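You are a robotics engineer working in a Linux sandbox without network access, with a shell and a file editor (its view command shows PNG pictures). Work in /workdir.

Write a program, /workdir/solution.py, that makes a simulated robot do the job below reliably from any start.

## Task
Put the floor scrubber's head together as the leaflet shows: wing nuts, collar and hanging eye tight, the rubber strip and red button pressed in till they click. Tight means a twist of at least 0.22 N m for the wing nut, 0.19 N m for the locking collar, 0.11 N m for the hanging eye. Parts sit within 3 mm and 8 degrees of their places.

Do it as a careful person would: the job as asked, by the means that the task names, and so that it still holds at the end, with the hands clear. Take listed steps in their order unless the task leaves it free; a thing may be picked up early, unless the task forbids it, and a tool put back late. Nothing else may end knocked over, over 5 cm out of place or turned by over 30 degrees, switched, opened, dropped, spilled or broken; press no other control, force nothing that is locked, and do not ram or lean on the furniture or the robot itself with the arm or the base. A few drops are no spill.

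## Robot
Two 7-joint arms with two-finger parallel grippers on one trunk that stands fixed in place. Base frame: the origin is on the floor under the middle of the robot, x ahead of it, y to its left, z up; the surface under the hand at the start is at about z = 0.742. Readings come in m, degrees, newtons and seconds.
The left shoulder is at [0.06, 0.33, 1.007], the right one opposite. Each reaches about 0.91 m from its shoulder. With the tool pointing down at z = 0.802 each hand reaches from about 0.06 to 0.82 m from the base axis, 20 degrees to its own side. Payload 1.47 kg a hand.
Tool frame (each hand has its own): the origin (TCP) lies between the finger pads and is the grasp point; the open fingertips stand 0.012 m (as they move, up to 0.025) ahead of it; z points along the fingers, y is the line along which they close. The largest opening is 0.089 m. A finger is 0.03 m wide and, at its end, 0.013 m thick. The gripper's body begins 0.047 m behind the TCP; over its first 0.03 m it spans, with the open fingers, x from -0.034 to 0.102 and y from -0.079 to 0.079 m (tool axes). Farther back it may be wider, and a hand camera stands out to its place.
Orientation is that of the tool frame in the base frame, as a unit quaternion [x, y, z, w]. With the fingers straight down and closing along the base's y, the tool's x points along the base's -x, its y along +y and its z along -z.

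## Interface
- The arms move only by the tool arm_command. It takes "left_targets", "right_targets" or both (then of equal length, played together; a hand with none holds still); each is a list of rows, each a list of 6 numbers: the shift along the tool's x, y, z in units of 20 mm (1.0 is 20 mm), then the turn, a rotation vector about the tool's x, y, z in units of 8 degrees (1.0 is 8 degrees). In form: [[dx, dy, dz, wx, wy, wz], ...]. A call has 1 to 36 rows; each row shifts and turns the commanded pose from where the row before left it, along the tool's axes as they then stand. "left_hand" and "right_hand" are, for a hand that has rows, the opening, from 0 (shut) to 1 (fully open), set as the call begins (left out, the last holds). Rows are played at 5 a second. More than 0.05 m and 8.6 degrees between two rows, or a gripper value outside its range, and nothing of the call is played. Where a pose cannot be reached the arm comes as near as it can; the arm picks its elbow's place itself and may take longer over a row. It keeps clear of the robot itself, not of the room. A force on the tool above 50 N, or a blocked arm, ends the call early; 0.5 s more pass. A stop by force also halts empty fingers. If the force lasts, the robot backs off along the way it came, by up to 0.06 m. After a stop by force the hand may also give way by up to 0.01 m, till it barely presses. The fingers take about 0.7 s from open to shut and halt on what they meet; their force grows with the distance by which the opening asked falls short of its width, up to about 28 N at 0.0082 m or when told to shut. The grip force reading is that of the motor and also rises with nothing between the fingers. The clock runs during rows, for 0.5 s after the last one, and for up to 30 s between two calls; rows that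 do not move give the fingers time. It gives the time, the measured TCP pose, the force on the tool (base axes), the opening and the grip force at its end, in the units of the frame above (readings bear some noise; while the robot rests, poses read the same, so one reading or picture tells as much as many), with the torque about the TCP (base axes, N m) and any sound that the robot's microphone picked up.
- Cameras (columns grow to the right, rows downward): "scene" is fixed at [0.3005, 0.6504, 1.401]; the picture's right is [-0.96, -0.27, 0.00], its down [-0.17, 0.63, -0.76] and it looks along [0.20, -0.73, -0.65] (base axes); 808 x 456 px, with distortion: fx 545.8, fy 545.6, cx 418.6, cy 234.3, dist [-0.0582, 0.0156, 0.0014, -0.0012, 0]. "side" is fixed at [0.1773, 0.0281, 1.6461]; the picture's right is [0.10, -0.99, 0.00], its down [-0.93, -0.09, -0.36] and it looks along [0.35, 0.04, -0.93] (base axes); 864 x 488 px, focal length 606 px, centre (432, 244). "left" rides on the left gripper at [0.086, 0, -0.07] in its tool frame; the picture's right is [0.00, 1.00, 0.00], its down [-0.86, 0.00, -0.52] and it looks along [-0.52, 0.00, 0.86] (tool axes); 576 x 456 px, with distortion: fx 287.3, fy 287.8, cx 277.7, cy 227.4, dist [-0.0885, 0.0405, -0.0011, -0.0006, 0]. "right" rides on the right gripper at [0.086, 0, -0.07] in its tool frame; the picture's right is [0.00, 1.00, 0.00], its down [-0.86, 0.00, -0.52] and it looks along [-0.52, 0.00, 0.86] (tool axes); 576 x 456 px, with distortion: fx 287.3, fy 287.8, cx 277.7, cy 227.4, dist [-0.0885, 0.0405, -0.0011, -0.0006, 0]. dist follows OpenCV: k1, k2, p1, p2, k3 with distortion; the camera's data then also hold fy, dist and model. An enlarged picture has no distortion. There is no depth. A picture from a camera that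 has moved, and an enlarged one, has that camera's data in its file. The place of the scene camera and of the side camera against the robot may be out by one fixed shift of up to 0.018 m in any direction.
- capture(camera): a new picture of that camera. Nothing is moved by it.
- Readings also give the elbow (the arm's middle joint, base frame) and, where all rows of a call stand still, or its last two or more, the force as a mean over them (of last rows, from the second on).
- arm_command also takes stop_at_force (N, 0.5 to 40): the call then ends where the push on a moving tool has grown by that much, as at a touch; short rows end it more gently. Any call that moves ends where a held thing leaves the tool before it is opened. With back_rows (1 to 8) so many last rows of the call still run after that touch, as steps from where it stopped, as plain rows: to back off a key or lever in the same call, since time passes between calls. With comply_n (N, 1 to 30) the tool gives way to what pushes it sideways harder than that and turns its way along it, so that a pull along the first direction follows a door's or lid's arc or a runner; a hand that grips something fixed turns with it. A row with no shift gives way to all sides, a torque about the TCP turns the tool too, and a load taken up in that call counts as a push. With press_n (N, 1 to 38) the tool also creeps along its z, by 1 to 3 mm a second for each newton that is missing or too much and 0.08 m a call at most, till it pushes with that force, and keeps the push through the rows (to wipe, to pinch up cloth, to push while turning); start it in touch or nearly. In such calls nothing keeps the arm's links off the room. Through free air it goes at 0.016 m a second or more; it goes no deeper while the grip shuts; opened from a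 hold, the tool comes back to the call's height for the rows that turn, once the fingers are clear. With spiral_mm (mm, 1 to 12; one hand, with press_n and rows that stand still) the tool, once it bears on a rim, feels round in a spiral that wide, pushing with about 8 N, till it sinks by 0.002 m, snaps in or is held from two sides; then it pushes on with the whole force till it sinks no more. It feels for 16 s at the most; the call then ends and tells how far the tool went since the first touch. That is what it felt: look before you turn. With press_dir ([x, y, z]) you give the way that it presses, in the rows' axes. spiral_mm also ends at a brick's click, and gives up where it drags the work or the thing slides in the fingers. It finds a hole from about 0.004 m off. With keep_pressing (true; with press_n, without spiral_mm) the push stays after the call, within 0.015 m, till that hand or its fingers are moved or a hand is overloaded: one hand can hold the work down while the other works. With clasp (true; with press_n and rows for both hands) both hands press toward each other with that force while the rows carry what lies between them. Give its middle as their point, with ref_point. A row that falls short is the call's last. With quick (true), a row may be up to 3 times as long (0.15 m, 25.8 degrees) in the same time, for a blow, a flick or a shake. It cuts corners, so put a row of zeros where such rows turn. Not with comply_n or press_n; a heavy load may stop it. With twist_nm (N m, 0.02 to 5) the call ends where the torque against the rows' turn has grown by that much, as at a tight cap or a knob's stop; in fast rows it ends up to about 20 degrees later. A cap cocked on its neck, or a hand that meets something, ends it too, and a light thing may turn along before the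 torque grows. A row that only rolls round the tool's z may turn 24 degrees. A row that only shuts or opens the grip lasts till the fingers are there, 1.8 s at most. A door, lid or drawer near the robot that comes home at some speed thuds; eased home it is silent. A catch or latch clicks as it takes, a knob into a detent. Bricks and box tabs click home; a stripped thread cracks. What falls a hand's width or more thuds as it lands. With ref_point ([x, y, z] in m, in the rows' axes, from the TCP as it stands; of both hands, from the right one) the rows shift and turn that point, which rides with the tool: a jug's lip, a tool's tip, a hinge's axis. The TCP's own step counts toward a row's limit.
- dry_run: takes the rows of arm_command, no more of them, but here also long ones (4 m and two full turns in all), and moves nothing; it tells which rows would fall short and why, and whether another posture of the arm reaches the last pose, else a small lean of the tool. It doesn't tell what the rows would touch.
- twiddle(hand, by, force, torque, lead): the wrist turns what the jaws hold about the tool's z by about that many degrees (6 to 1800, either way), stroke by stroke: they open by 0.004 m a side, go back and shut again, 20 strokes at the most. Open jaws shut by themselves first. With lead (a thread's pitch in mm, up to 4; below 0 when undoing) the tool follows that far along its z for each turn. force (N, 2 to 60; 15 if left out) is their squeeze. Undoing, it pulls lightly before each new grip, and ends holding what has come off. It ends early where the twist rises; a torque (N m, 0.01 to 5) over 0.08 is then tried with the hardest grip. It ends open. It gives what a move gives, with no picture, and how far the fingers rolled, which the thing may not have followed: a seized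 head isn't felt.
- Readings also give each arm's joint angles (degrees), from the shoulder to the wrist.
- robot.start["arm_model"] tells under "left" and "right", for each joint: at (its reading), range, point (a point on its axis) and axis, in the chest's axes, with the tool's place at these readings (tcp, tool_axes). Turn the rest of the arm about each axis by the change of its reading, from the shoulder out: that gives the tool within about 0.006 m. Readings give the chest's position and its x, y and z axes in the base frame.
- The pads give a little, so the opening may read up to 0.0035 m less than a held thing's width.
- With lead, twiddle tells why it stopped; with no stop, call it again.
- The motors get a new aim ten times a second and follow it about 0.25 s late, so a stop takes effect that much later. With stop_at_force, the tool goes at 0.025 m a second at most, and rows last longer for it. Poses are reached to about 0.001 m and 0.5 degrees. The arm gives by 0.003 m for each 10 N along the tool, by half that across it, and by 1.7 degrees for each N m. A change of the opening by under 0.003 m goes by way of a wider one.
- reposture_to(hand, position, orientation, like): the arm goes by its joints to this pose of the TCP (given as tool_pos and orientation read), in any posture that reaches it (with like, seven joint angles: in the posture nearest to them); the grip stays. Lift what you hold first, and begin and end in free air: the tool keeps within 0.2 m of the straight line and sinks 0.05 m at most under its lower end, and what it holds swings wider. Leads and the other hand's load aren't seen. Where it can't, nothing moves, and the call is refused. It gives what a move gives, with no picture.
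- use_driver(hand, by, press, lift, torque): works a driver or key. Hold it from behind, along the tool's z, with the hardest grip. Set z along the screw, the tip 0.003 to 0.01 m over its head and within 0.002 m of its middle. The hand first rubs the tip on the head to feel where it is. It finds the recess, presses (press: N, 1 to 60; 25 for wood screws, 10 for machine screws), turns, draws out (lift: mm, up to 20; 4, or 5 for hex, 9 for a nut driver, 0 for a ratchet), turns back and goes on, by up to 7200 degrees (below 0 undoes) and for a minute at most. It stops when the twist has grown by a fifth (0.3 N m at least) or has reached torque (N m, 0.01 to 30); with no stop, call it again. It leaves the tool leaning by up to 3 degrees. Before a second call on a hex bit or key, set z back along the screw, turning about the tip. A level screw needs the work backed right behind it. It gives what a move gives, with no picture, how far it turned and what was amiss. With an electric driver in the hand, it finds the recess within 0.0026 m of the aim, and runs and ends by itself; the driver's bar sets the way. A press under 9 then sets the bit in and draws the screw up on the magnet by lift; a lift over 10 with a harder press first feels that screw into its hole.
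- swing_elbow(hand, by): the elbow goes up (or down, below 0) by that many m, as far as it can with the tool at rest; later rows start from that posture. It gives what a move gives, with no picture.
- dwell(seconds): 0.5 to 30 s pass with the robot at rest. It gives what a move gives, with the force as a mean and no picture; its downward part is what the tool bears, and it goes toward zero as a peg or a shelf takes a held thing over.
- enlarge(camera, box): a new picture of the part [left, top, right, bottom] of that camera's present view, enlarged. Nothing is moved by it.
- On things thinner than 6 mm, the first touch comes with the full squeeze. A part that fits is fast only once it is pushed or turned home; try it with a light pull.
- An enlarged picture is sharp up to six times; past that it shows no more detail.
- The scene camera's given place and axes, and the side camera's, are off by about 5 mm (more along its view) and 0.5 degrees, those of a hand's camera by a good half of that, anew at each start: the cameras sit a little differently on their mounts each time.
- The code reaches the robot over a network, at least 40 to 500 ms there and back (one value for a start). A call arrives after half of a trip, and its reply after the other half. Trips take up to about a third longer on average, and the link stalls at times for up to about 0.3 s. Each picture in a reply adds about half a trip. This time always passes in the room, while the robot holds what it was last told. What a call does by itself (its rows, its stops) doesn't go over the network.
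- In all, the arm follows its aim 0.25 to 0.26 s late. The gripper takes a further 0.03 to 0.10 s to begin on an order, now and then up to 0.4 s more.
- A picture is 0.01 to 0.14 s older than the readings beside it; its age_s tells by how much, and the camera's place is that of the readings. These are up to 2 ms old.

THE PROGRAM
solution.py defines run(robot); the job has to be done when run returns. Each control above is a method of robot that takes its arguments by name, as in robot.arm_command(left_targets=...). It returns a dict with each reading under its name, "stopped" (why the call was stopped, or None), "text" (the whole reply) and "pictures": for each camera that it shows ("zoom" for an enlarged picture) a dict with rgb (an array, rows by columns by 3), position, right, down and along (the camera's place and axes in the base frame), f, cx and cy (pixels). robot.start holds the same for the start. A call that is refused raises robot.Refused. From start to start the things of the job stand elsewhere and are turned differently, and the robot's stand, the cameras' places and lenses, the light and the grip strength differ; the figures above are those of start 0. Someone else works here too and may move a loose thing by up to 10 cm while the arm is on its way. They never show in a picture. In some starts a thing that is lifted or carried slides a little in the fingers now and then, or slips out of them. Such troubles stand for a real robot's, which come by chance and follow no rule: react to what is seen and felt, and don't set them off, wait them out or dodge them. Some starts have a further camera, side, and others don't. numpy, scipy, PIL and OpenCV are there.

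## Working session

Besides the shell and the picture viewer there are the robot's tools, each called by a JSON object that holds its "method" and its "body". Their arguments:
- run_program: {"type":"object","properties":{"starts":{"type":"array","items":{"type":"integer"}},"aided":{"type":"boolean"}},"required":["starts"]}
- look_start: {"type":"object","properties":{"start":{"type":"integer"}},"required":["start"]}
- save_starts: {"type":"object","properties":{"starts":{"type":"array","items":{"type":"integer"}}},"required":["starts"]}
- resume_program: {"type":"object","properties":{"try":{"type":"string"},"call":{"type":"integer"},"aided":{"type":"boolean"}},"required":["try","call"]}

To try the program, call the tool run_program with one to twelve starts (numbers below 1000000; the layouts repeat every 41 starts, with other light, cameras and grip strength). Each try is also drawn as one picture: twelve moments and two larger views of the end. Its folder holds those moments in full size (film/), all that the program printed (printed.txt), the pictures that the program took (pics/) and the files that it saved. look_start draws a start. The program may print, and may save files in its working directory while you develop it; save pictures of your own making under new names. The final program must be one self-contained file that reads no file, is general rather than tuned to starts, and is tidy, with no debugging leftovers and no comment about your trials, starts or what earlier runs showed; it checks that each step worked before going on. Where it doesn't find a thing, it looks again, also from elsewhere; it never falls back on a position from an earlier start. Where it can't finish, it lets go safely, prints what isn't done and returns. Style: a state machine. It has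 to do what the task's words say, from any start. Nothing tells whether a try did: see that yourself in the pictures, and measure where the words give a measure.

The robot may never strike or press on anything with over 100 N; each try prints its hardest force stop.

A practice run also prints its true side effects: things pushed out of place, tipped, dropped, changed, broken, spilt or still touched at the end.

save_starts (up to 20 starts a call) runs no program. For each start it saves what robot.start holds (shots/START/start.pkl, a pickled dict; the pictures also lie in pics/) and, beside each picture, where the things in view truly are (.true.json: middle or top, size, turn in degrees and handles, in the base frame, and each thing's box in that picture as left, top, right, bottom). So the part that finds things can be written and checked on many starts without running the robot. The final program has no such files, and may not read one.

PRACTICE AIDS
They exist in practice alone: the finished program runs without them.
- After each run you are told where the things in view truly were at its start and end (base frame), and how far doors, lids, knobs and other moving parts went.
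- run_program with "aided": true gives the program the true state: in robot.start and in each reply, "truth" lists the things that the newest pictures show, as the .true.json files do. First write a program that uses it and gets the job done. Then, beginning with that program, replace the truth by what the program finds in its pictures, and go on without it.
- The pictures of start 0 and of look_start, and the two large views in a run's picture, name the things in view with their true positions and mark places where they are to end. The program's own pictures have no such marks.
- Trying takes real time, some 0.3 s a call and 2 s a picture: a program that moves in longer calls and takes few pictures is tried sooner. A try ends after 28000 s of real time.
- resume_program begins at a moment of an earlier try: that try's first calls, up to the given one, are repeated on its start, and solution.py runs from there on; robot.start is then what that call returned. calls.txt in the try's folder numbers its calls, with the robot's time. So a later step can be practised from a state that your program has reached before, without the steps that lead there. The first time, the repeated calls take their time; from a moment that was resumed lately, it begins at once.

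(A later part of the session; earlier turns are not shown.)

{"method": "run_program", "body": {"starts": [30,31,32,33,34,35,36,37,38,39]}}

```text
start 30: the program ran to its end; ended at 1131 s after 642 calls; force stops 0; side effects: none; picture: runs/044_start30/film.png
truly, at the start (base frame, m): scrubber block middle [0.601, -0.009, 0.78], turned -92.0 degrees; socket plate middle [0.513, 0.036, 0.766], turned 72.0 degrees; collet middle [0.472, -0.08, 0.755], turned -90.0 degrees; wing nut middle [0.654, 0.234, 0.754], turned -84.0 degrees; wing nut middle [0.643, -0.214, 0.754], turned 120.0 degrees; locking collar middle [0.489, -0.287, 0.755], turned -9.0 degrees; rubber strip middle [0.66, 0.04, 0.76], turned -90.0 degrees; colour button middle [0.535, -0.192, 0.753], turned -173.0 degrees; hanging eye middle [0.519, -0.113, 0.763], turned -16.0 degrees; rail post middle [0.415, -0.338, 0.827], turned -90.0 degrees; cross handle middle [0.562, 0.415, 0.888], turned -90.0 degrees; new washer middle [0.525, 0.28, 0.757], turned -90.0 degrees; rail post middle [0.415, -0.398, 0.827], turned -90.0 degrees; chrome shroud middle [0.562, 0.415, 0.855], turned -90.0 degrees; brass headgear middle [0.562, 0.415, 0.863], turned -90.0 degrees; short peg middle [0.325, -0.338, 0.782], turned -90.0 degrees
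truly, at the end (base frame, m): scrubber block middle [0.601, -0.013, 0.78], turned -91.0 degrees; socket plate middle [0.594, -0.012, 0.818], turned 88.0 degrees; collet middle [0.594, -0.012, 0.838], turned -122.0 degrees; wing nut middle [0.596, 0.047, 0.811], turned 127.0 degrees; wing nut middle [0.593, -0.073, 0.811], turned 93.0 degrees; locking collar middle [0.594, -0.012, 0.842], turned 55.0 degrees; rubber strip middle [0.622, -0.014, 0.802], turned 89.0 degrees; colour button middle [0.591, -0.131, 0.797], turned -48.0 degrees; hanging eye middle [0.597, 0.105, 0.805], turned -13.0 degrees; cross handle middle [0.562, 0.415, 0.888], turned -90.0 degrees; chrome shroud middle [0.562, 0.415, 0.855], turned -90.0 degrees; brass headgear middle [0.562, 0.415, 0.863], turned -90.0 degrees; plate drainer leaflet middle [0.689, -0.6, 0.873], turned -90.0 degrees; tap stand middle [0.56, 0.415, 0.793], turned -90.0 degrees; scrap dish middle [0.545, 0.57, 0.755], turned -90.0 degrees; rail post middle [0.415, -0.398, 0.827], turned -90.0 degrees
The scrubber head is put together.

start 31: the program ran to its end; ended at 1467 s after 651 calls; force stops 0; side effects: none; picture: runs/044_start31/film.png
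truly, at the start (base frame, m): scrubber block middle [0.593, 0.105, 0.78], turned -90.0 degrees; socket plate middle [0.496, 0.211, 0.766], turned -90.0 degrees; collet middle [0.488, -0.134, 0.751], turned 15.0 degrees; wing nut middle [0.483, 0.011, 0.754], turned -94.0 degrees; wing nut middle [0.653, 0.008, 0.754], turned -50.0 degrees; locking collar middle [0.503, 0.086, 0.755], turned 80.0 degrees; rubber strip middle [0.66, 0.19, 0.76], turned -90.0 degrees; colour button middle [0.64, -0.067, 0.753], turned -157.0 degrees; hanging eye middle [0.488, -0.088, 0.763], turned -1.0 degrees; rail post middle [0.415, -0.188, 0.827], turned -90.0 degrees; rail post middle [0.415, -0.248, 0.827], turned -90.0 degrees; short peg middle [0.325, -0.188, 0.782], turned -90.0 degrees; short peg middle [0.325, -0.245, 0.782], turned -90.0 degrees; short peg middle [0.26, -0.188, 0.782], turned -90.0 degrees; short peg middle [0.26, -0.245, 0.782], turned -90.0 degrees; new washer middle [0.525, 0.43, 0.757], turned -90.0 degrees
truly, at the end (base frame, m): scrubber block middle [0.59, 0.102, 0.78], turned -91.0 degrees; socket plate middle [0.583, 0.102, 0.818], turned -91.0 degrees; collet middle [0.583, 0.102, 0.838], turned 14.0 degrees; wing nut middle [0.581, 0.042, 0.811], turned 126.0 degrees; wing nut middle [0.584, 0.162, 0.811], turned -174.0 degrees; locking collar middle [0.583, 0.102, 0.842], turned 24.0 degrees; rubber strip middle [0.611, 0.102, 0.802], turned -91.0 degrees; colour button middle [0.58, -0.016, 0.797], turned -129.0 degrees; hanging eye middle [0.586, 0.22, 0.805], turned 5.0 degrees; cross handle middle [0.562, 0.565, 0.888], turned -90.0 degrees; chrome shroud middle [0.562, 0.565, 0.855], turned -90.0 degrees; plate drainer leaflet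 middle [0.689, -0.45, 0.873], turned -90.0 degrees; tap stand middle [0.56, 0.565, 0.793], turned -90.0 degrees; cloth rail middle [0.48, -0.45, 0.759], turned -90.0 degrees; new washer middle [0.525, 0.43, 0.757], turned -90.0 degrees; spare tap leaflet middle [0.785, 0.565, 0.873], turned -90.0 degrees
wing nut, pick: it has been moved
The scrubber head is put together.

start 32: the program ran to its end; ended at 1330 s after 637 calls; force stops 0; side effects: none; picture: runs/044_start32/film.png
truly, at the start (base frame, m): scrubber block middle [0.649, -0.007, 0.78], turned -87.0 degrees; socket plate middle [0.576, 0.108, 0.766], turned -87.0 degrees; collet middle [0.631, 0.297, 0.755], turned -11.0 degrees; wing nut middle [0.658, 0.216, 0.754], turned -1.0 degrees; wing nut middle [0.567, -0.064, 0.754], turned 7.0 degrees; locking collar middle [0.641, -0.195, 0.755], turned -33.0 degrees; rubber strip middle [0.71, 0.09, 0.76], turned -90.0 degrees; colour button middle [0.713, -0.06, 0.753], turned -154.0 degrees; hanging eye middle [0.567, -0.145, 0.763], turned 111.0 degrees; rail post middle [0.465, -0.288, 0.827], turned -90.0 degrees; short peg middle [0.375, -0.288, 0.782], turned -90.0 degrees; short peg middle [0.31, -0.288, 0.782], turned -90.0 degrees; rail post middle [0.465, -0.348, 0.827], turned -90.0 degrees; short peg middle [0.375, -0.345, 0.782], turned -90.0 degrees; short peg middle [0.31, -0.345, 0.782], turned -90.0 degrees; new washer middle [0.575, 0.33, 0.757], turned -90.0 degrees
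truly, at the end (base frame, m): scrubber block middle [0.647, -0.012, 0.78], turned -88.0 degrees; socket plate middle [0.64, -0.013, 0.818], turned -88.0 degrees; collet middle [0.64, -0.013, 0.838], turned -16.0 degrees; wing nut middle [0.638, 0.048, 0.811], turned -55.0 degrees; wing nut middle [0.642, -0.072, 0.811], turned -83.0 degrees; locking collar middle [0.64, -0.013, 0.842], turned 51.0 degrees; rubber strip middle [0.668, -0.011, 0.802], turned -88.0 degrees; colour button middle [0.644, -0.13, 0.797], turned -63.0 degrees; hanging eye middle [0.636, 0.106, 0.805], turned -5.0 degrees; cross handle middle [0.612, 0.465, 0.888], turned -90.0 degrees; chrome shroud middle [0.612, 0.465, 0.855], turned -90.0 degrees; brass headgear middle [0.612, 0.465, 0.863], turned -90.0 degrees; plate drainer leaflet middle [0.739, -0.55, 0.873], turned -90.0 degrees; tap stand middle [0.61, 0.465, 0.793], turned -90.0 degrees; cloth rail middle [0.53, -0.55, 0.759], turned -90.0 degrees; rail post middle [0.465, -0.348, 0.827], turned -90.0 degrees
The scrubber head is put together.

start 33: the program ran to its end; ended at 1156 s after 626 calls; force stops 0; side effects: none; picture: runs/044_start33/film.png
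truly, at the start (base frame, m): scrubber block middle [0.584, 0.086, 0.78], turned -91.0 degrees; socket plate middle [0.508, 0.32, 0.766], turned -114.0 degrees; collet middle [0.508, 0.13, 0.755], turned -16.0 degrees; wing nut middle [0.61, 0.408, 0.754], turned -47.0 degrees; wing nut middle [0.65, -0.015, 0.754], turned -154.0 degrees; locking collar middle [0.495, 0.017, 0.755], turned -92.0 degrees; rubber strip middle [0.66, 0.19, 0.76], turned -90.0 degrees; colour button middle [0.506, 0.186, 0.753], turned 141.0 degrees; hanging eye middle [0.556, -0.099, 0.749], turned -50.0 degrees; rail post middle [0.415, -0.188, 0.827], turned -90.0 degrees; rail post middle [0.415, -0.248, 0.827], turned -90.0 degrees; short peg middle [0.325, -0.188, 0.782], turned -90.0 degrees; short peg middle [0.325, -0.245, 0.782], turned -90.0 degrees; short peg middle [0.26, -0.188, 0.782], turned -90.0 degrees; short peg middle [0.26, -0.245, 0.782], turned -90.0 degrees; new washer middle [0.525, 0.43, 0.757], turned -90.0 degrees
truly, at the end (base frame, m): scrubber block middle [0.583, 0.088, 0.78], turned -93.0 degrees; socket plate middle [0.575, 0.089, 0.818], turned 87.0 degrees; collet middle [0.576, 0.089, 0.838], turned -130.0 degrees; wing nut middle [0.579, 0.149, 0.811], turned 97.0 degrees; wing nut middle [0.573, 0.029, 0.811], turned -133.0 degrees; locking collar middle [0.575, 0.089, 0.842], turned -128.0 degrees; rubber strip middle [0.604, 0.087, 0.802], turned -93.0 degrees; colour button middle [0.571, -0.029, 0.797], turned 75.0 degrees; hanging eye middle [0.581, 0.207, 0.805], turned -176.0 degrees; cross handle middle [0.562, 0.565, 0.888], turned -90.0 degrees; chrome shroud middle [0.562, 0.565, 0.855], turned -90.0 degrees; brass headgear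 middle [0.562, 0.565, 0.863], turned -90.0 degrees; plate drainer leaflet middle [0.689, -0.45, 0.873], turned -90.0 degrees; tap stand middle [0.56, 0.565, 0.793], turned -90.0 degrees; cloth rail middle [0.48, -0.45, 0.759], turned -90.0 degrees; new washer middle [0.525, 0.43, 0.757], turned -90.0 degrees
The scrubber head is put together.

start 34: the program ran to its end; ended at 1929 s after 890 calls; force stops 0; side effects: none; picture: runs/044_start34/film.png
truly, at the start (base frame, m): scrubber block middle [0.604, 0.012, 0.78], turned -90.0 degrees; socket plate middle [0.517, 0.22, 0.766], turned -84.0 degrees; collet middle [0.491, 0.05, 0.755], turned -126.0 degrees; wing nut middle [0.639, 0.269, 0.754], turned 3.0 degrees; wing nut middle [0.531, -0.167, 0.754], turned 5.0 degrees; locking collar middle [0.53, -0.047, 0.755], turned -102.0 degrees; rubber strip middle [0.66, 0.09, 0.76], turned -90.0 degrees; colour button middle [0.632, -0.228, 0.749], turned 137.0 degrees; hanging eye middle [0.54, -0.128, 0.763], turned 73.0 degrees; cross handle middle [0.562, 0.465, 0.888], turned -90.0 degrees; chrome shroud middle [0.562, 0.465, 0.855], turned -90.0 degrees; brass headgear middle [0.562, 0.465, 0.863], turned -90.0 degrees; new washer middle [0.525, 0.33, 0.757], turned -90.0 degrees; rail post middle [0.415, -0.288, 0.827], turned -90.0 degrees; tap stand middle [0.56, 0.465, 0.793], turned -90.0 degrees; rail post middle [0.415, -0.348, 0.827], turned -90.0 degrees
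truly, at the end (base frame, m): scrubber block middle [0.59, 0.002, 0.78], turned -90.0 degrees; socket plate middle [0.583, 0.002, 0.818], turned -90.0 degrees; collet middle [0.583, 0.003, 0.838], turned -124.0 degrees; wing nut middle [0.583, 0.062, 0.811], turned -125.0 degrees; wing nut middle [0.582, -0.058, 0.811], turned -56.0 degrees; locking collar middle [0.583, 0.002, 0.842], turned -112.0 degrees; rubber strip middle [0.611, 0.002, 0.802], turned 90.0 degrees; colour button middle [0.582, -0.116, 0.797], turned -149.0 degrees; hanging eye middle [0.584, 0.12, 0.805], turned 6.0 degrees; cross handle middle [0.562, 0.465, 0.888], turned -90.0 degrees; chrome shroud middle [0.562, 0.465, 0.855], turned -90.0 degrees; brass headgear middle [0.562, 0.465, 0.863], turned -90.0 degrees; plate drainer leaflet middle [0.689, -0.55, 0.873], turned -90.0 degrees; tap stand middle [0.56, 0.465, 0.793], turned -90.0 degrees; cloth rail middle [0.48, -0.55, 0.759], turned -90.0 degrees; scrap dish middle [0.545, 0.62, 0.755], turned -90.0 degrees
wing nut, carry: the part slipped out of the fingers
wing nut, nudge: no hand can get at it as it lies
wing nut, nudge: no hand can get at it as it lies
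wing nut, nudge: no hand can get at it as it lies
wing nut, nudge: no hand can get at it as it lies
wing nut, nudge: no hand can get at it as it lies
The scrubber head is put together.

start 35: the program ran to its end; ended at 2607 s after 950 calls; force stops 0; side effects: none; picture: runs/044_start35/film.png
truly, at the start (base frame, m): scrubber block middle [0.652, 0.108, 0.78], turned -87.0 degrees; socket plate middle [0.575, 0.229, 0.766], turned -89.0 degrees; collet middle [0.584, -0.056, 0.755], turned -7.0 degrees; wing nut middle [0.625, 0.323, 0.754], turned 89.0 degrees; wing nut middle [0.574, 0.117, 0.754], turned 10.0 degrees; locking collar middle [0.55, 0.053, 0.755], turned -127.0 degrees; rubber strip middle [0.71, 0.19, 0.76], turned -90.0 degrees; colour button middle [0.678, -0.155, 0.749], turned 168.0 degrees; hanging eye middle [0.631, -0.054, 0.763], turned 173.0 degrees; rail post middle [0.465, -0.188, 0.827], turned -90.0 degrees; rail post middle [0.465, -0.248, 0.827], turned -90.0 degrees; short peg middle [0.375, -0.188, 0.782], turned -90.0 degrees; short peg middle [0.375, -0.245, 0.782], turned -90.0 degrees; short peg middle [0.31, -0.188, 0.782], turned -90.0 degrees; short peg middle [0.31, -0.245, 0.782], turned -90.0 degrees; drainer frame middle [0.375, -0.45, 0.76], turned -90.0 degrees
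truly, at the end (base frame, m): scrubber block middle [0.651, 0.108, 0.78], turned -88.0 degrees; socket plate middle [0.644, 0.109, 0.818], turned -88.0 degrees; collet middle [0.644, 0.108, 0.838], turned -99.0 degrees; wing nut middle [0.643, 0.168, 0.811], turned -38.0 degrees; wing nut middle [0.646, 0.048, 0.811], turned -132.0 degrees; locking collar middle [0.644, 0.109, 0.842], turned -116.0 degrees; rubber strip middle [0.71, 0.19, 0.76], turned -90.0 degrees; colour button middle [0.549, 0.045, 0.753], turned -14.0 degrees; hanging eye middle [0.641, 0.226, 0.805], turned -175.0 degrees; cross handle middle [0.612, 0.565, 0.888], turned -90.0 degrees; chrome shroud middle [0.612, 0.565, 0.855], turned -90.0 degrees; brass headgear middle [0.612, 0.565, 0.863], turned -90.0 degrees; tap stand middle [0.61, 0.565, 0.793], turned -90.0 degrees; plate drainer leaflet middle [0.739, -0.45, 0.873], turned -90.0 degrees; cloth rail middle [0.53, -0.45, 0.759], turned -90.0 degrees; new washer middle [0.575, 0.43, 0.757], turned -90.0 degrees
red button, pick: it has been moved
red button, plan: it cannot be brought into a better position
red button, plan: it cannot be brought into a better position
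red button, plan: it cannot be brought into a better position
red button, plan: it cannot be brought into a better position
red button, plan: it cannot be brought into a better position
red button, plan: it cannot be brought into a better position
red button, plan: it cannot be brought into a better position
red button, plan: it cannot be brought into a better position
red button, plan: it cannot be brought into a better position
Not done: red button, rubber strip

start 36: the program ran to its end; ended at 1143 s after 622 calls; force stops 0; side effects: none; picture: runs/044_start36/film.png
truly, at the start (base frame, m): scrubber block middle [0.685, 0.093, 0.78], turned -86.0 degrees; socket plate middle [0.614, 0.232, 0.766], turned -91.0 degrees; collet middle [0.702, 0.404, 0.755], turned -84.0 degrees; wing nut middle [0.598, 0.106, 0.754], turned -112.0 degrees; wing nut middle [0.567, -0.007, 0.754], turned -49.0 degrees; locking collar middle [0.722, -0.097, 0.755], turned 3.0 degrees; rubber strip middle [0.76, 0.19, 0.76], turned -90.0 degrees; colour button middle [0.581, -0.117, 0.753], turned 7.0 degrees; hanging eye middle [0.617, 0.015, 0.763], turned -151.0 degrees; rail post middle [0.515, -0.188, 0.827], turned -90.0 degrees; short peg middle [0.425, -0.188, 0.782], turned -90.0 degrees; rail post middle [0.515, -0.248, 0.827], turned -90.0 degrees; short peg middle [0.36, -0.188, 0.782], turned -90.0 degrees; new washer middle [0.625, 0.43, 0.757], turned -90.0 degrees; short peg middle [0.425, -0.245, 0.782], turned -90.0 degrees; cross handle middle [0.662, 0.565, 0.888], turned -90.0 degrees
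truly, at the end (base frame, m): scrubber block middle [0.685, 0.089, 0.78], turned -88.0 degrees; socket plate middle [0.679, 0.089, 0.818], turned -88.0 degrees; collet middle [0.679, 0.089, 0.838], turned 133.0 degrees; wing nut middle [0.676, 0.149, 0.811], turned 143.0 degrees; wing nut middle [0.681, 0.029, 0.811], turned -176.0 degrees; locking collar middle [0.679, 0.089, 0.842], turned 85.0 degrees; rubber strip middle [0.706, 0.09, 0.802], turned 92.0 degrees; colour button middle [0.683, -0.029, 0.797], turned 102.0 degrees; hanging eye middle [0.674, 0.207, 0.805], turned -173.0 degrees; cross handle middle [0.662, 0.565, 0.888], turned -90.0 degrees; chrome shroud middle [0.662, 0.565, 0.855], turned -90.0 degrees; brass headgear middle [0.662, 0.565, 0.863], turned -90.0 degrees; cloth rail middle [0.58, -0.45, 0.759], turned -90.0 degrees; tap stand middle [0.66, 0.565, 0.793], turned -90.0 degrees; new washer middle [0.625, 0.43, 0.757], turned -90.0 degrees; plate drainer leaflet middle [0.789, -0.45, 0.873], turned -90.0 degrees
The scrubber head is put together.

start 37: the program ran to its end; ended at 2370 s after 1027 calls; force stops 0; side effects: none; picture: runs/044_start37/film.png
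truly, at the start (base frame, m): scrubber block middle [0.601, 0.069, 0.78], turned -85.0 degrees; socket plate middle [0.477, 0.246, 0.766], turned 94.0 degrees; collet middle [0.644, 0.375, 0.755], turned 162.0 degrees; wing nut middle [0.463, 0.112, 0.754], turned 68.0 degrees; wing nut middle [0.536, -0.13, 0.75], turned -123.0 degrees; locking collar middle [0.509, 0.018, 0.755], turned -88.0 degrees; rubber strip middle [0.66, 0.19, 0.76], turned -90.0 degrees; colour button middle [0.489, -0.147, 0.751], turned -169.0 degrees; hanging eye middle [0.514, -0.052, 0.763], turned -18.0 degrees; rail post middle [0.415, -0.188, 0.827], turned -90.0 degrees; rail post middle [0.415, -0.248, 0.827], turned -90.0 degrees; new washer middle [0.525, 0.43, 0.757], turned -90.0 degrees; cross handle middle [0.562, 0.565, 0.888], turned -90.0 degrees; short peg middle [0.325, -0.188, 0.782], turned -90.0 degrees; chrome shroud middle [0.562, 0.565, 0.855], turned -90.0 degrees; brass headgear middle [0.562, 0.565, 0.863], turned -90.0 degrees
truly, at the end (base frame, m): scrubber block middle [0.602, 0.068, 0.78], turned -87.0 degrees; socket plate middle [0.596, 0.066, 0.818], turned 93.0 degrees; collet middle [0.595, 0.066, 0.838], turned 119.0 degrees; wing nut middle [0.592, 0.127, 0.811], turned -54.0 degrees; wing nut middle [0.599, 0.007, 0.811], turned 97.0 degrees; locking collar middle [0.596, 0.066, 0.842], turned 44.0 degrees; rubber strip middle [0.66, 0.19, 0.76], turned -90.0 degrees; colour button middle [0.499, 0.047, 0.753], turned 52.0 degrees; hanging eye middle [0.589, 0.185, 0.805], turned 10.0 degrees; cross handle middle [0.562, 0.565, 0.888], turned -90.0 degrees; chrome shroud middle [0.562, 0.565, 0.855], turned -90.0 degrees; brass headgear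 middle [0.562, 0.565, 0.863], turned -90.0 degrees; plate drainer leaflet middle [0.689, -0.45, 0.873], turned -90.0 degrees; tap stand middle [0.56, 0.565, 0.793], turned -90.0 degrees; cloth rail middle [0.48, -0.45, 0.759], turned -90.0 degrees; new washer middle [0.525, 0.43, 0.757], turned -90.0 degrees
red button, plan: it cannot be brought into a better position
red button, look: it is not where it was seen
red button, plan: it cannot be brought into a better position
red button, plan: it cannot be brought into a better position
red button, plan: it cannot be brought into a better position
red button, plan: it cannot be brought into a better position
red button, plan: it cannot be brought into a better position
red button, plan: it cannot be brought into a better position
red button, plan: it cannot be brought into a better position
red button, plan: it cannot be brought into a better position
Not done: red button, rubber strip

start 38: the program ran to its end; ended at 2395 s after 992 calls; force stops 0; side effects: none; picture: runs/044_start38/film.png
truly, at the start (base frame, m): scrubber block middle [0.591, 0.131, 0.78], turned -89.0 degrees; socket plate middle [0.498, 0.286, 0.766], turned -91.0 degrees; collet middle [0.555, 0.411, 0.755], turned 29.0 degrees; wing nut middle [0.643, 0.459, 0.754], turned 48.0 degrees; wing nut middle [0.512, 0.171, 0.754], turned -89.0 degrees; locking collar middle [0.474, 0.09, 0.755], turned -7.0 degrees; rubber strip middle [0.66, 0.24, 0.76], turned -90.0 degrees; colour button middle [0.605, -0.104, 0.749], turned -78.0 degrees; hanging eye middle [0.527, 0.081, 0.763], turned 145.0 degrees; rail post middle [0.415, -0.138, 0.827], turned -90.0 degrees; rail post middle [0.415, -0.198, 0.827],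 turned -90.0 degrees; short peg middle [0.325, -0.138, 0.782], turned -90.0 degrees; cross handle middle [0.562, 0.615, 0.888], turned -90.0 degrees; short peg middle [0.26, -0.138, 0.782], turned -90.0 degrees; short peg middle [0.325, -0.195, 0.782], turned -90.0 degrees; chrome shroud middle [0.562, 0.615, 0.855], turned -90.0 degrees
truly, at the end (base frame, m): scrubber block middle [0.592, 0.13, 0.78], turned -90.0 degrees; socket plate middle [0.585, 0.13, 0.818], turned -90.0 degrees; collet middle [0.585, 0.13, 0.838], turned -75.0 degrees; wing nut middle [0.585, 0.19, 0.811], turned -41.0 degrees; wing nut middle [0.585, 0.07, 0.811], turned 132.0 degrees; locking collar middle [0.585, 0.13, 0.842], turned 74.0 degrees; rubber strip middle [0.66, 0.24, 0.76], turned -90.0 degrees; colour button middle [0.499, 0.095, 0.753], turned 178.0 degrees; hanging eye middle [0.585, 0.248, 0.805], turned 5.0 degrees; cross handle middle [0.562, 0.615, 0.888], turned -90.0 degrees; chrome shroud middle [0.562, 0.615, 0.855], turned -90.0 degrees; plate drainer leaflet middle [0.689, -0.4, 0.873], turned -90.0 degrees; tap stand middle [0.56, 0.615, 0.793], turned -90.0 degrees; new washer middle [0.525, 0.48, 0.757], turned -90.0 degrees; cloth rail middle [0.48, -0.4, 0.759], turned -90.0 degrees; spare tap leaflet middle [0.785, 0.615, 0.873], turned -90.0 degrees
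socket plate, look: it is not where it was seen
red button, plan: it cannot be brought into a better position
red button, plan: it cannot be brought into a better position
red button, plan: it cannot be brought into a better position
red button, plan: it cannot be brought into a better position
red button, plan: it cannot be brought into a better position
red button, plan: it cannot be brought into a better position
red button, plan: it cannot be brought into a better position
red button, plan: it cannot be brought into a better position
red button, plan: it cannot be brought into a better position
red button, plan: it cannot be brought into a better position
Not done: red button, rubber strip

start 39: the program ran to its end; ended at 2375 s after 1045 calls; force stops 0; side effects: none; picture: runs/044_start39/film.png
truly, at the start (base frame, m): scrubber block middle [0.696, 0.174, 0.78], turned -90.0 degrees; socket plate middle [0.615, 0.259, 0.766], turned -92.0 degrees; collet middle [0.681, 0.441, 0.755], turned 152.0 degrees; wing nut middle [0.719, 0.378, 0.754], turned 157.0 degrees; wing nut middle [0.76, 0.033, 0.754], turned 114.0 degrees; locking collar middle [0.616, 0.064, 0.755], turned 61.0 degrees; rubber strip middle [0.76, 0.24, 0.76], turned -90.0 degrees; colour button middle [0.732, -0.018, 0.753], turned 90.0 degrees; hanging eye middle [0.688, -0.04, 0.763], turned -54.0 degrees; rail post middle [0.515, -0.138, 0.827], turned -90.0 degrees; rail post middle [0.515, -0.198, 0.827], turned -90.0 degrees; short peg middle [0.425, -0.138, 0.782], turned -90.0 degrees; short peg middle [0.425, -0.195, 0.782], turned -90.0 degrees; short peg middle [0.36, -0.138, 0.782], turned -90.0 degrees; short peg middle [0.36, -0.195, 0.782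], turned -90.0 degrees; drainer frame middle [0.425, -0.4, 0.76], turned -90.0 degrees
truly, at the end (base frame, m): scrubber block middle [0.678, 0.174, 0.78], turned -90.0 degrees; socket plate middle [0.671, 0.174, 0.818], turned -90.0 degrees; collet middle [0.671, 0.174, 0.838], turned -43.0 degrees; wing nut middle [0.671, 0.234, 0.811], turned -39.0 degrees; wing nut middle [0.671, 0.114, 0.811], turned -33.0 degrees; locking collar middle [0.671, 0.174, 0.842], turned -38.0 degrees; rubber strip middle [0.699, 0.165, 0.807], turned -90.0 degrees; colour button middle [0.671, 0.056, 0.797], turned 104.0 degrees; hanging eye middle [0.671, 0.292, 0.805], turned -174.0 degrees; cross handle middle [0.662, 0.615, 0.888], turned -90.0 degrees; chrome shroud middle [0.662, 0.615, 0.855], turned -90.0 degrees; new washer middle [0.625, 0.48, 0.757], turned -90.0 degrees; tap stand middle [0.66, 0.615, 0.793], turned -90.0 degrees; cloth rail middle [0.58, -0.4, 0.759], turned -90.0 degrees; plate drainer leaflet middle [0.789, -0.4, 0.873], turned -90.0 degrees; drainer frame middle [0.425, -0.4, 0.76], turned -90.0 degrees
rubber strip, check: it is not fully home
rubber strip, check: it does not sit in its seat
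rubber strip, check: it does not sit in its seat
rubber strip, check: it does not sit in its seat
rubber strip, check: it does not sit in its seat
rubber strip, check: it does not sit in its seat
rubber strip, check: it does not sit in its seat
rubber strip, check: it does not sit in its seat
rubber strip, check: it does not sit in its seat
rubber strip, check: it does not sit in its seat
Not done: rubber strip
```

```bash
cd /workdir; ls runs/044_start35 runs/044_start35/film; ls runs/044_start35/pics | wc -l; head -c 1500 runs/044_start35/calls.txt; cat lv.py | head -40; cat wlog.py; cat mc.py
```

```text
runs/044_start35:
calls.txt
film
film.png
pics
printed.txt
solution.py

runs/044_start35/film:
00_0s.png
01_45s.png
02_167s.png
03_244s.png
04_384s.png
05_539s.png
06_822s.png
07_1136s.png
08_1488s.png
09_1766s.png
10_2277s.png
11_2607s.png
822
1 4.5 s reposture_to
2 8.3 s reposture_to
3 14.5 s arm_command
4 14.8 s enlarge
5 15.5 s enlarge
6 16.2 s enlarge
7 16.9 s enlarge
8 22.6 s arm_command
9 23.0 s enlarge
10 23.7 s enlarge
11 24.4 s enlarge
12 25.1 s enlarge
13 25.8 s enlarge
14 26.5 s enlarge
15 30.0 s arm_command
16 36.0 s arm_command
17 36.5 s enlarge
18 37.2 s enlarge
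19 37.9 s enlarge
20 38.5 s enlarge
21 45.0 s arm_command
22 45.4 s enlarge
23 46.1 s enlarge
24 46.9 s enlarge
25 47.6 s enlarge
26 48.3 s enlarge
27 49.0 s enlarge
28 72.6 s arm_command
29 73.0 s enlarge
30 73.5 s enlarge
31 77.5 s arm_command
32 77.8 s enlarge
33 78.4 s enlarge
34 83.4 s arm_command
35 83.7 s enlarge
36 84.3 s enlarge
37 101.4 s arm_command
38 103.0 s reposture_to
39 108.8 s arm_command
40 109.2 s enlarge
41 109.8 s enlarge
42 113.7 s arm_command
43 114.1 s enlarge
44 114.7 s enlarge
45 119.6 s arm_command
46 120.0 s enlarge
47 120.5 s enlarge
48 153.2 s arm_command
49 153.6 s enlarge
50 154.2 s enlarge
51 159.3 s arm_command
52 159.7 s enlarge
53 160.3 s enlarge
54 166.5 s dry_run
55 169.2 s arm_command
56 169.6 s enlarge
57 170.2 s enlarge
58 173.6 s arm_command
59 175.9 s arm_command
60 177.3 s arm_command
61 179.5 s arm_command
62 180.0 s enlarge
63 180.5 s enlarge
64 194.4 s arm_command
65 194.9 s enlarge
66 195.4 s enlarge
67 196.0 s enlarge
68 197.0 s enlarge
69 197.6 s enlarge
70 200.3 s arm_command
71 206.4 s arm_command
72 207.9 s arm_command
73 209.6 s arm_command
74 211.8 s arm_command
75 212.2 s enlarge
76 212."""lv.py run ids [cols scale] : draw logged fits"""
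from dev import *
import dev
def load(run): return pickle.load(open(sorted(glob.glob(f'/workdir/runs/{run}*/log.pkl'))[-1] if '_' not in run else f'/workdir/runs/{run}/log.pkl','rb'))
def views_of(e):
    V=[]
    for l in e['views']:
        v=View(dict(rgb=cv2.imdecode(l['raw'],1),f=l['f'],cx=l['centre'][0]+.5,cy=l['centre'][1]+.5),Pose(*l['tool']),Pose(*l['mount']),l['wood']); v.blind=[(FINGER,Pose(*b)) for b in l['blind']]; V.append(v)
    return V
def others_of(e): return [(getattr(dev,n),Pose(p,R)) for n,p,R in e['others']]
if __name__=='__main__':
    ims=[];lab=[]
    for spec in sys.argv[1].split('+'):
        run,ids=spec.split(':'); L=load(run)
        for i in ids.split(','):
            i,*ks=i.split('.'); e=L[int(i)]
            for k,v in enumerate(views_of(e)):
                if ks and str(k) not in ks: continue
                ims.append(draw(v,[(getattr(dev,e['shape']),Pose(*e['pose']))],others_of(e))); lab.append(f"{i}.{k} {e['tag']}")
    sheet(ims,'v/a.png',int(sys.argv[2]) if len(sys.argv)>2 else 4,float(sys.argv[3]) if len(sys.argv)>3 else .6,lab)
"""worlds rebuilt from dev logs"""
from lv import *
from tplan import gstr
def world_from_log(run,i):
    L=load(run); e=L[i]; s=int(run.split('start')[1])%41
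    st=pickle.load(open('shots/0/start.pkl','rb')); W=World([Arm(None,x,st) for x in('left','right')])
    for a in W.arms: a.aim=a.parking
    W.board=[Pose(*x['pose']) for x in L if x['shape']=='BOARD'][-1]
    O=others_of(e); W.block=W.first_block=O[0][1]; rest=list(W.parts)
    for shape,pose in O[1:]:
        p=[p for p in rest if p.shape is shape][0]; rest.remove(p)
        if pose.p[2]>.78: p.seated=W.block.inv@pose
        else: p.lying=pose
    part=[p for p in rest if p.shape is getattr(dev,e['shape'])][0]; part.lying=Pose(*e['pose'])
    return W,part
def first(run,shape='EYE'): return [i for i,e in enumerate(load(run)) if e['tag']=='part' and e['shape']==shape]
def show_handover(W,p,w):
    T=w.goal.pose@w.grasp.tool; k=next(takings(W,p,w.arm,T,w.grasp.tool.inv,{})); K=picking_frame(k.arm,w.goal.pose,k.grasp,k.start)
    return ' '.join([gstr(w,p,W),str((w.goal.pose.p*1000).round()),'giver lean %.0f spin %.0f camz %.2f'%(angle(T.axis,-Z),w.arm.spin(T),T.R[2,0]),'| taker',gstr(k,p,W),'lean %.0f spin %.0f camz %.2f'%(angle(K.axis,-Z),k.arm.spin(K),K.R[2,0])])
"""mc.py part_index seed n : drops a part at random beside the block and follows the planner"""
from wlog import *
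def follow(W,p):
    out=[]; slides=stop=0
    for _ in range(8):
        direct=stop>=3 or not p.sunken
        w=next(ways_on(W,p,p.lying,{}),None) if direct else None
        cost=w.cost if w else np.inf; R=elbow_room(W,p) if slides<3 else None
        if direct and cost>12 and R and not slides:
            e=next(ways_on(R,p,p.lying,{}),None)
            if e and e.cost<cost-4: W.block=R.block; slides+=1; out.append('slide'); continue
        w=w or next(detours(W,p),None)
        hem=Room(moved(BLOCK.boxes,W.block)).gaps(p.lying(p.shape.corners)).min()<.05
        if not w and hem and R: W.block=R.block; slides+=1; out.append('slide!'); continue
        if w and w.goal.state is not State.SET_DOWN: return out+['OK '+gstr(w,p,W)]
        stop+=1
        if w: p.lying=w.goal.pose; out.append('via '+gstr(w,p,W)+'>t%.0f'%angle(p.lying.axis,Z)); continue
        N=nudges(W,p)
        if not N: return out+['STUCK']
        p.lying=p.lying.shifted(unit(N[0][-1])*NUDGE); out.append('nudge(%.0f)'%heading(N[0][-1]))
    return out+['LOOP']
if __name__=='__main__':
    k,seed,n=map(int,sys.argv[1:4]); rng=np.random.default_rng(seed)
    for t in range(n):
        run=rng.choice(['042_start90','042_start91','042_start103','042_start109','042_start82','042_start54'])
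        W,p=world_from_log(run,first(run,'NUT')[1] if k==2 else first(run,{3:'COLLET',4:'COLLAR',5:'EYE',6:'BUTTON'}[k])[0]) if k!=6 or run not in('042_start90','042_start103') else world_from_log('042_start94',first('042_start94','BUTTON')[0])
        room=Room(W.boxes(without=p)[len(GROUND):])
        while True:
            tilt=p.kind.ways[rng.integers(len(p.kind.ways))][0]
            if p.shape is EYE: tilt=max(w for w,_ in p.kind.ways)
            xy=W.block((rng.uniform(-.17,.17),rng.choice([-1,1],p=[.7,.3])*rng.uniform(.03,.075),0))
            pose=resting(p.shape,turn(Z,rng.uniform(0,360))@turn(X,tilt),BOARD_LEVEL).shifted(xy*[1,1,0])
            if room.gaps(pose(p.shape.corners)).min()>0 and abs(W.board.inv(xy)[0])<.1: break
        p.lying=pose; t0=time.time(); loc=W.block.inv(xy)[:2]*1000; hd=heading(W.block.R.T@pose.axis)
        r=follow(W,p); print(run[4:],p.name,'at',loc.round(),'tilt %.0f hd %.0f'%(tilt,hd),r,'%.0fs'%(time.time()-t0),flush=True)
```

View /workdir/runs/044_start35/film.png

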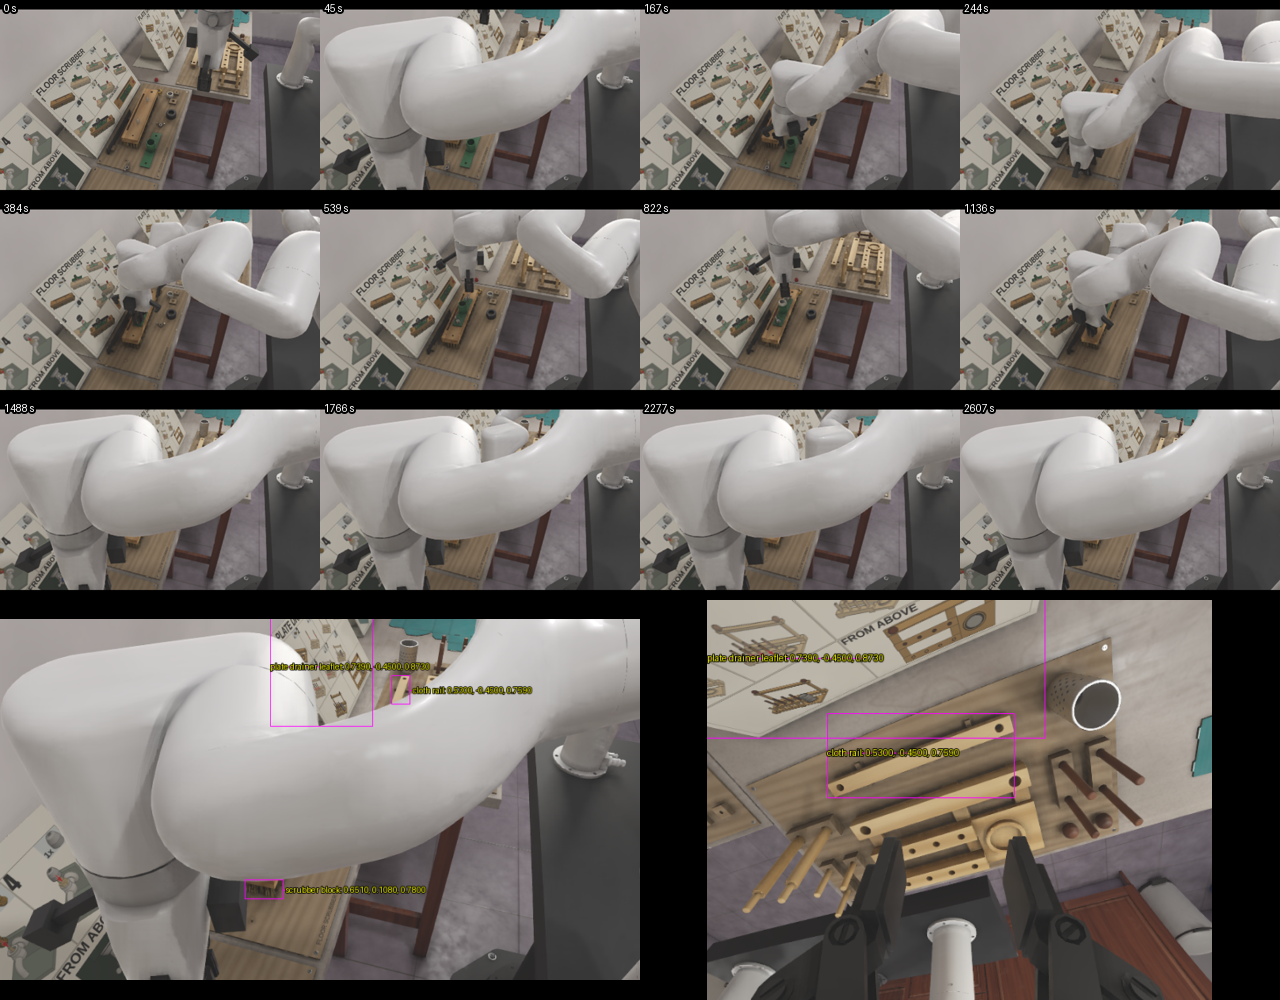

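View /workdir/runs/044_start39/film.png

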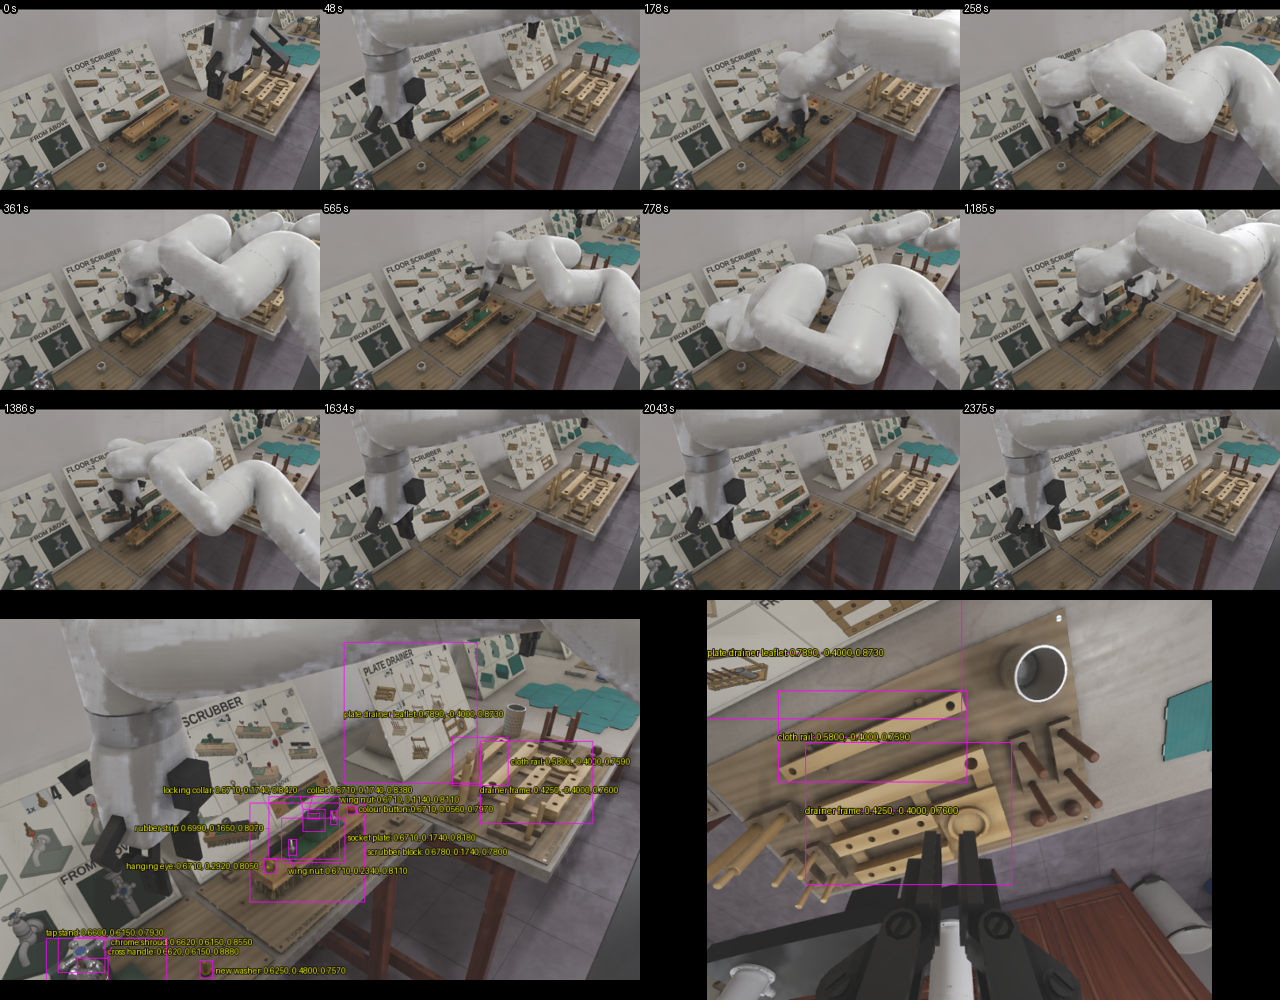

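```bash
cd /workdir && ls runs/044_start35/pics | tail -6; cat runs/044_start35/pics/$(ls runs/044_start35/pics | tail -2 | head -1) | head -c 900; echo; for s in 35 37 38 39; do echo == $s; awk '{printf "%s:%s ", $1, substr($4,1,3)} END{print ""}' runs/044_start$s/calls.txt | tr ' ' '\n' | grep -E 'dry|rep' | tr '\n' ' '; echo; done; grep -n "def sheet" -A14 dev.py; grep -n "BUTTON" src/p20_shapes.py src/p35_search.py
```

```text
994_zoom.json
994_zoom.png
995_zoom.json
995_zoom.png
998_zoom.json
998_zoom.png
{"position": [0.6227, 0.0573, 0.8901], "right": [0.1277, -0.9918, -0.0033], "down": [-0.8465, -0.1107, 0.5208], "along": [-0.5169, -0.0638, -0.8536], "f": 1320.9, "cx": 258.9, "cy": 263.3, "age_s": 0.028}
== 35
1:rep 2:rep 38:rep 54:dry 86:dry 112:rep 211:dry 329:rep 342:dry 372:dry 398:rep 433:rep 447:rep 453:dry 523:rep 538:dry 574:dry 592:dry 610:dry 627:dry 644:rep 663:dry 665:dry 700:dry 702:dry 703:dry 737:dry 738:dry 739:dry 740:dry 763:rep 776:dry 777:dry 778:dry 779:dry 780:dry 815:dry 816:dry 817:dry 818:dry 819:dry 820:dry 855:dry 857:dry 858:dry 859:dry 860:dry 861:dry 862:dry 898:dry 899:dry 900:dry 901:dry 902:dry 903:dry 904:dry 905:dry 941:dry 942:dry 943:dry 944:dry 945:dry 946:dry 947:dry 948:dry 949:dry 
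== 37
1:rep 2:rep 40:rep 56:dry 88:dry 124:rep 228:dry 230:rep 380:dry 424:dry 505:rep 506:dry 540:rep 600:dry 621:dry 640:dry 642:rep 661:dry 676:rep 715:rep 728:dry 729:dry 749:dry 750:dry 775:rep 788:dry 789:dry 790:dry 822:dry 823:dry 824:dry 825:dry 856:dry 858:dry 859:dry 860:dry 861:dry 897:dry 898:dry 899:dry 900:dry 901:dry 902:dry 934:dry 935:dry 936:dry 937:dry 938:dry 939:dry 940:dry 961:rep 974:rep 975:dry 976:dry 977:dry 978:dry 979:dry 980:dry 981:dry 982:dry 1018:dry 1019:dry 1020:dry 1021:dry 1022:dry 1023:dry 1024:dry 1025:dry 1026:dry 
== 38
1:rep 2:rep 40:rep 70:rep 84:rep 91:dry 127:dry 255:dry 354:rep 369:dry 408:dry 480:rep 497:dry 524:rep 587:dry 607:dry 626:dry 643:dry 658:rep 678:dry 714:dry 715:dry 736:rep 749:dry 750:dry 751:dry 785:dry 786:dry 787:dry 788:dry 823:dry 825:dry 826:dry 827:dry 828:dry 860:dry 861:dry 862:dry 863:dry 864:dry 865:dry 888:rep 901:rep 902:dry 903:dry 904:dry 905:dry 906:dry 907:dry 908:dry 944:dry 945:dry 946:dry 947:dry 948:dry 949:dry 950:dry 951:dry 983:dry 984:dry 985:dry 986:dry 987:dry 988:dry 989:dry 990:dry 991:dry 
== 39
1:rep 2:rep 40:rep 56:dry 97:dry 220:dry 234:rep 239:dry 379:dry 409:dry 436:rep 511:dry 600:dry 634:rep 656:dry 755:rep 794:rep 835:rep 874:rep 898:rep 914:rep 955:rep 994:rep 1018:rep 1034:rep 
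src/p20_shapes.py:135:EYE_HOLE, BUTTON_HOLE, SLOT_Y = (-118, -7), (118, -7), 21
src/p20_shapes.py:141:              2.0, [(circle(*EYE_HOLE, 2.95), 0), (circle(*BUTTON_HOLE, 5.37), 0),
src/p20_shapes.py:160:BUTTON = Shape(lathe([(0, 0), (4.2, 0), (5, 1), (5, 8.9), (9, 8.9), (9, 16.15), (7.2, 18), (0, 18)]), 1.5,
src/p35_search.py:139:BUTTON_KIND = Kind('red button', BUTTON, (-0.3, 0.55, -0.08), (0.7, 0.24, 0.14),
```

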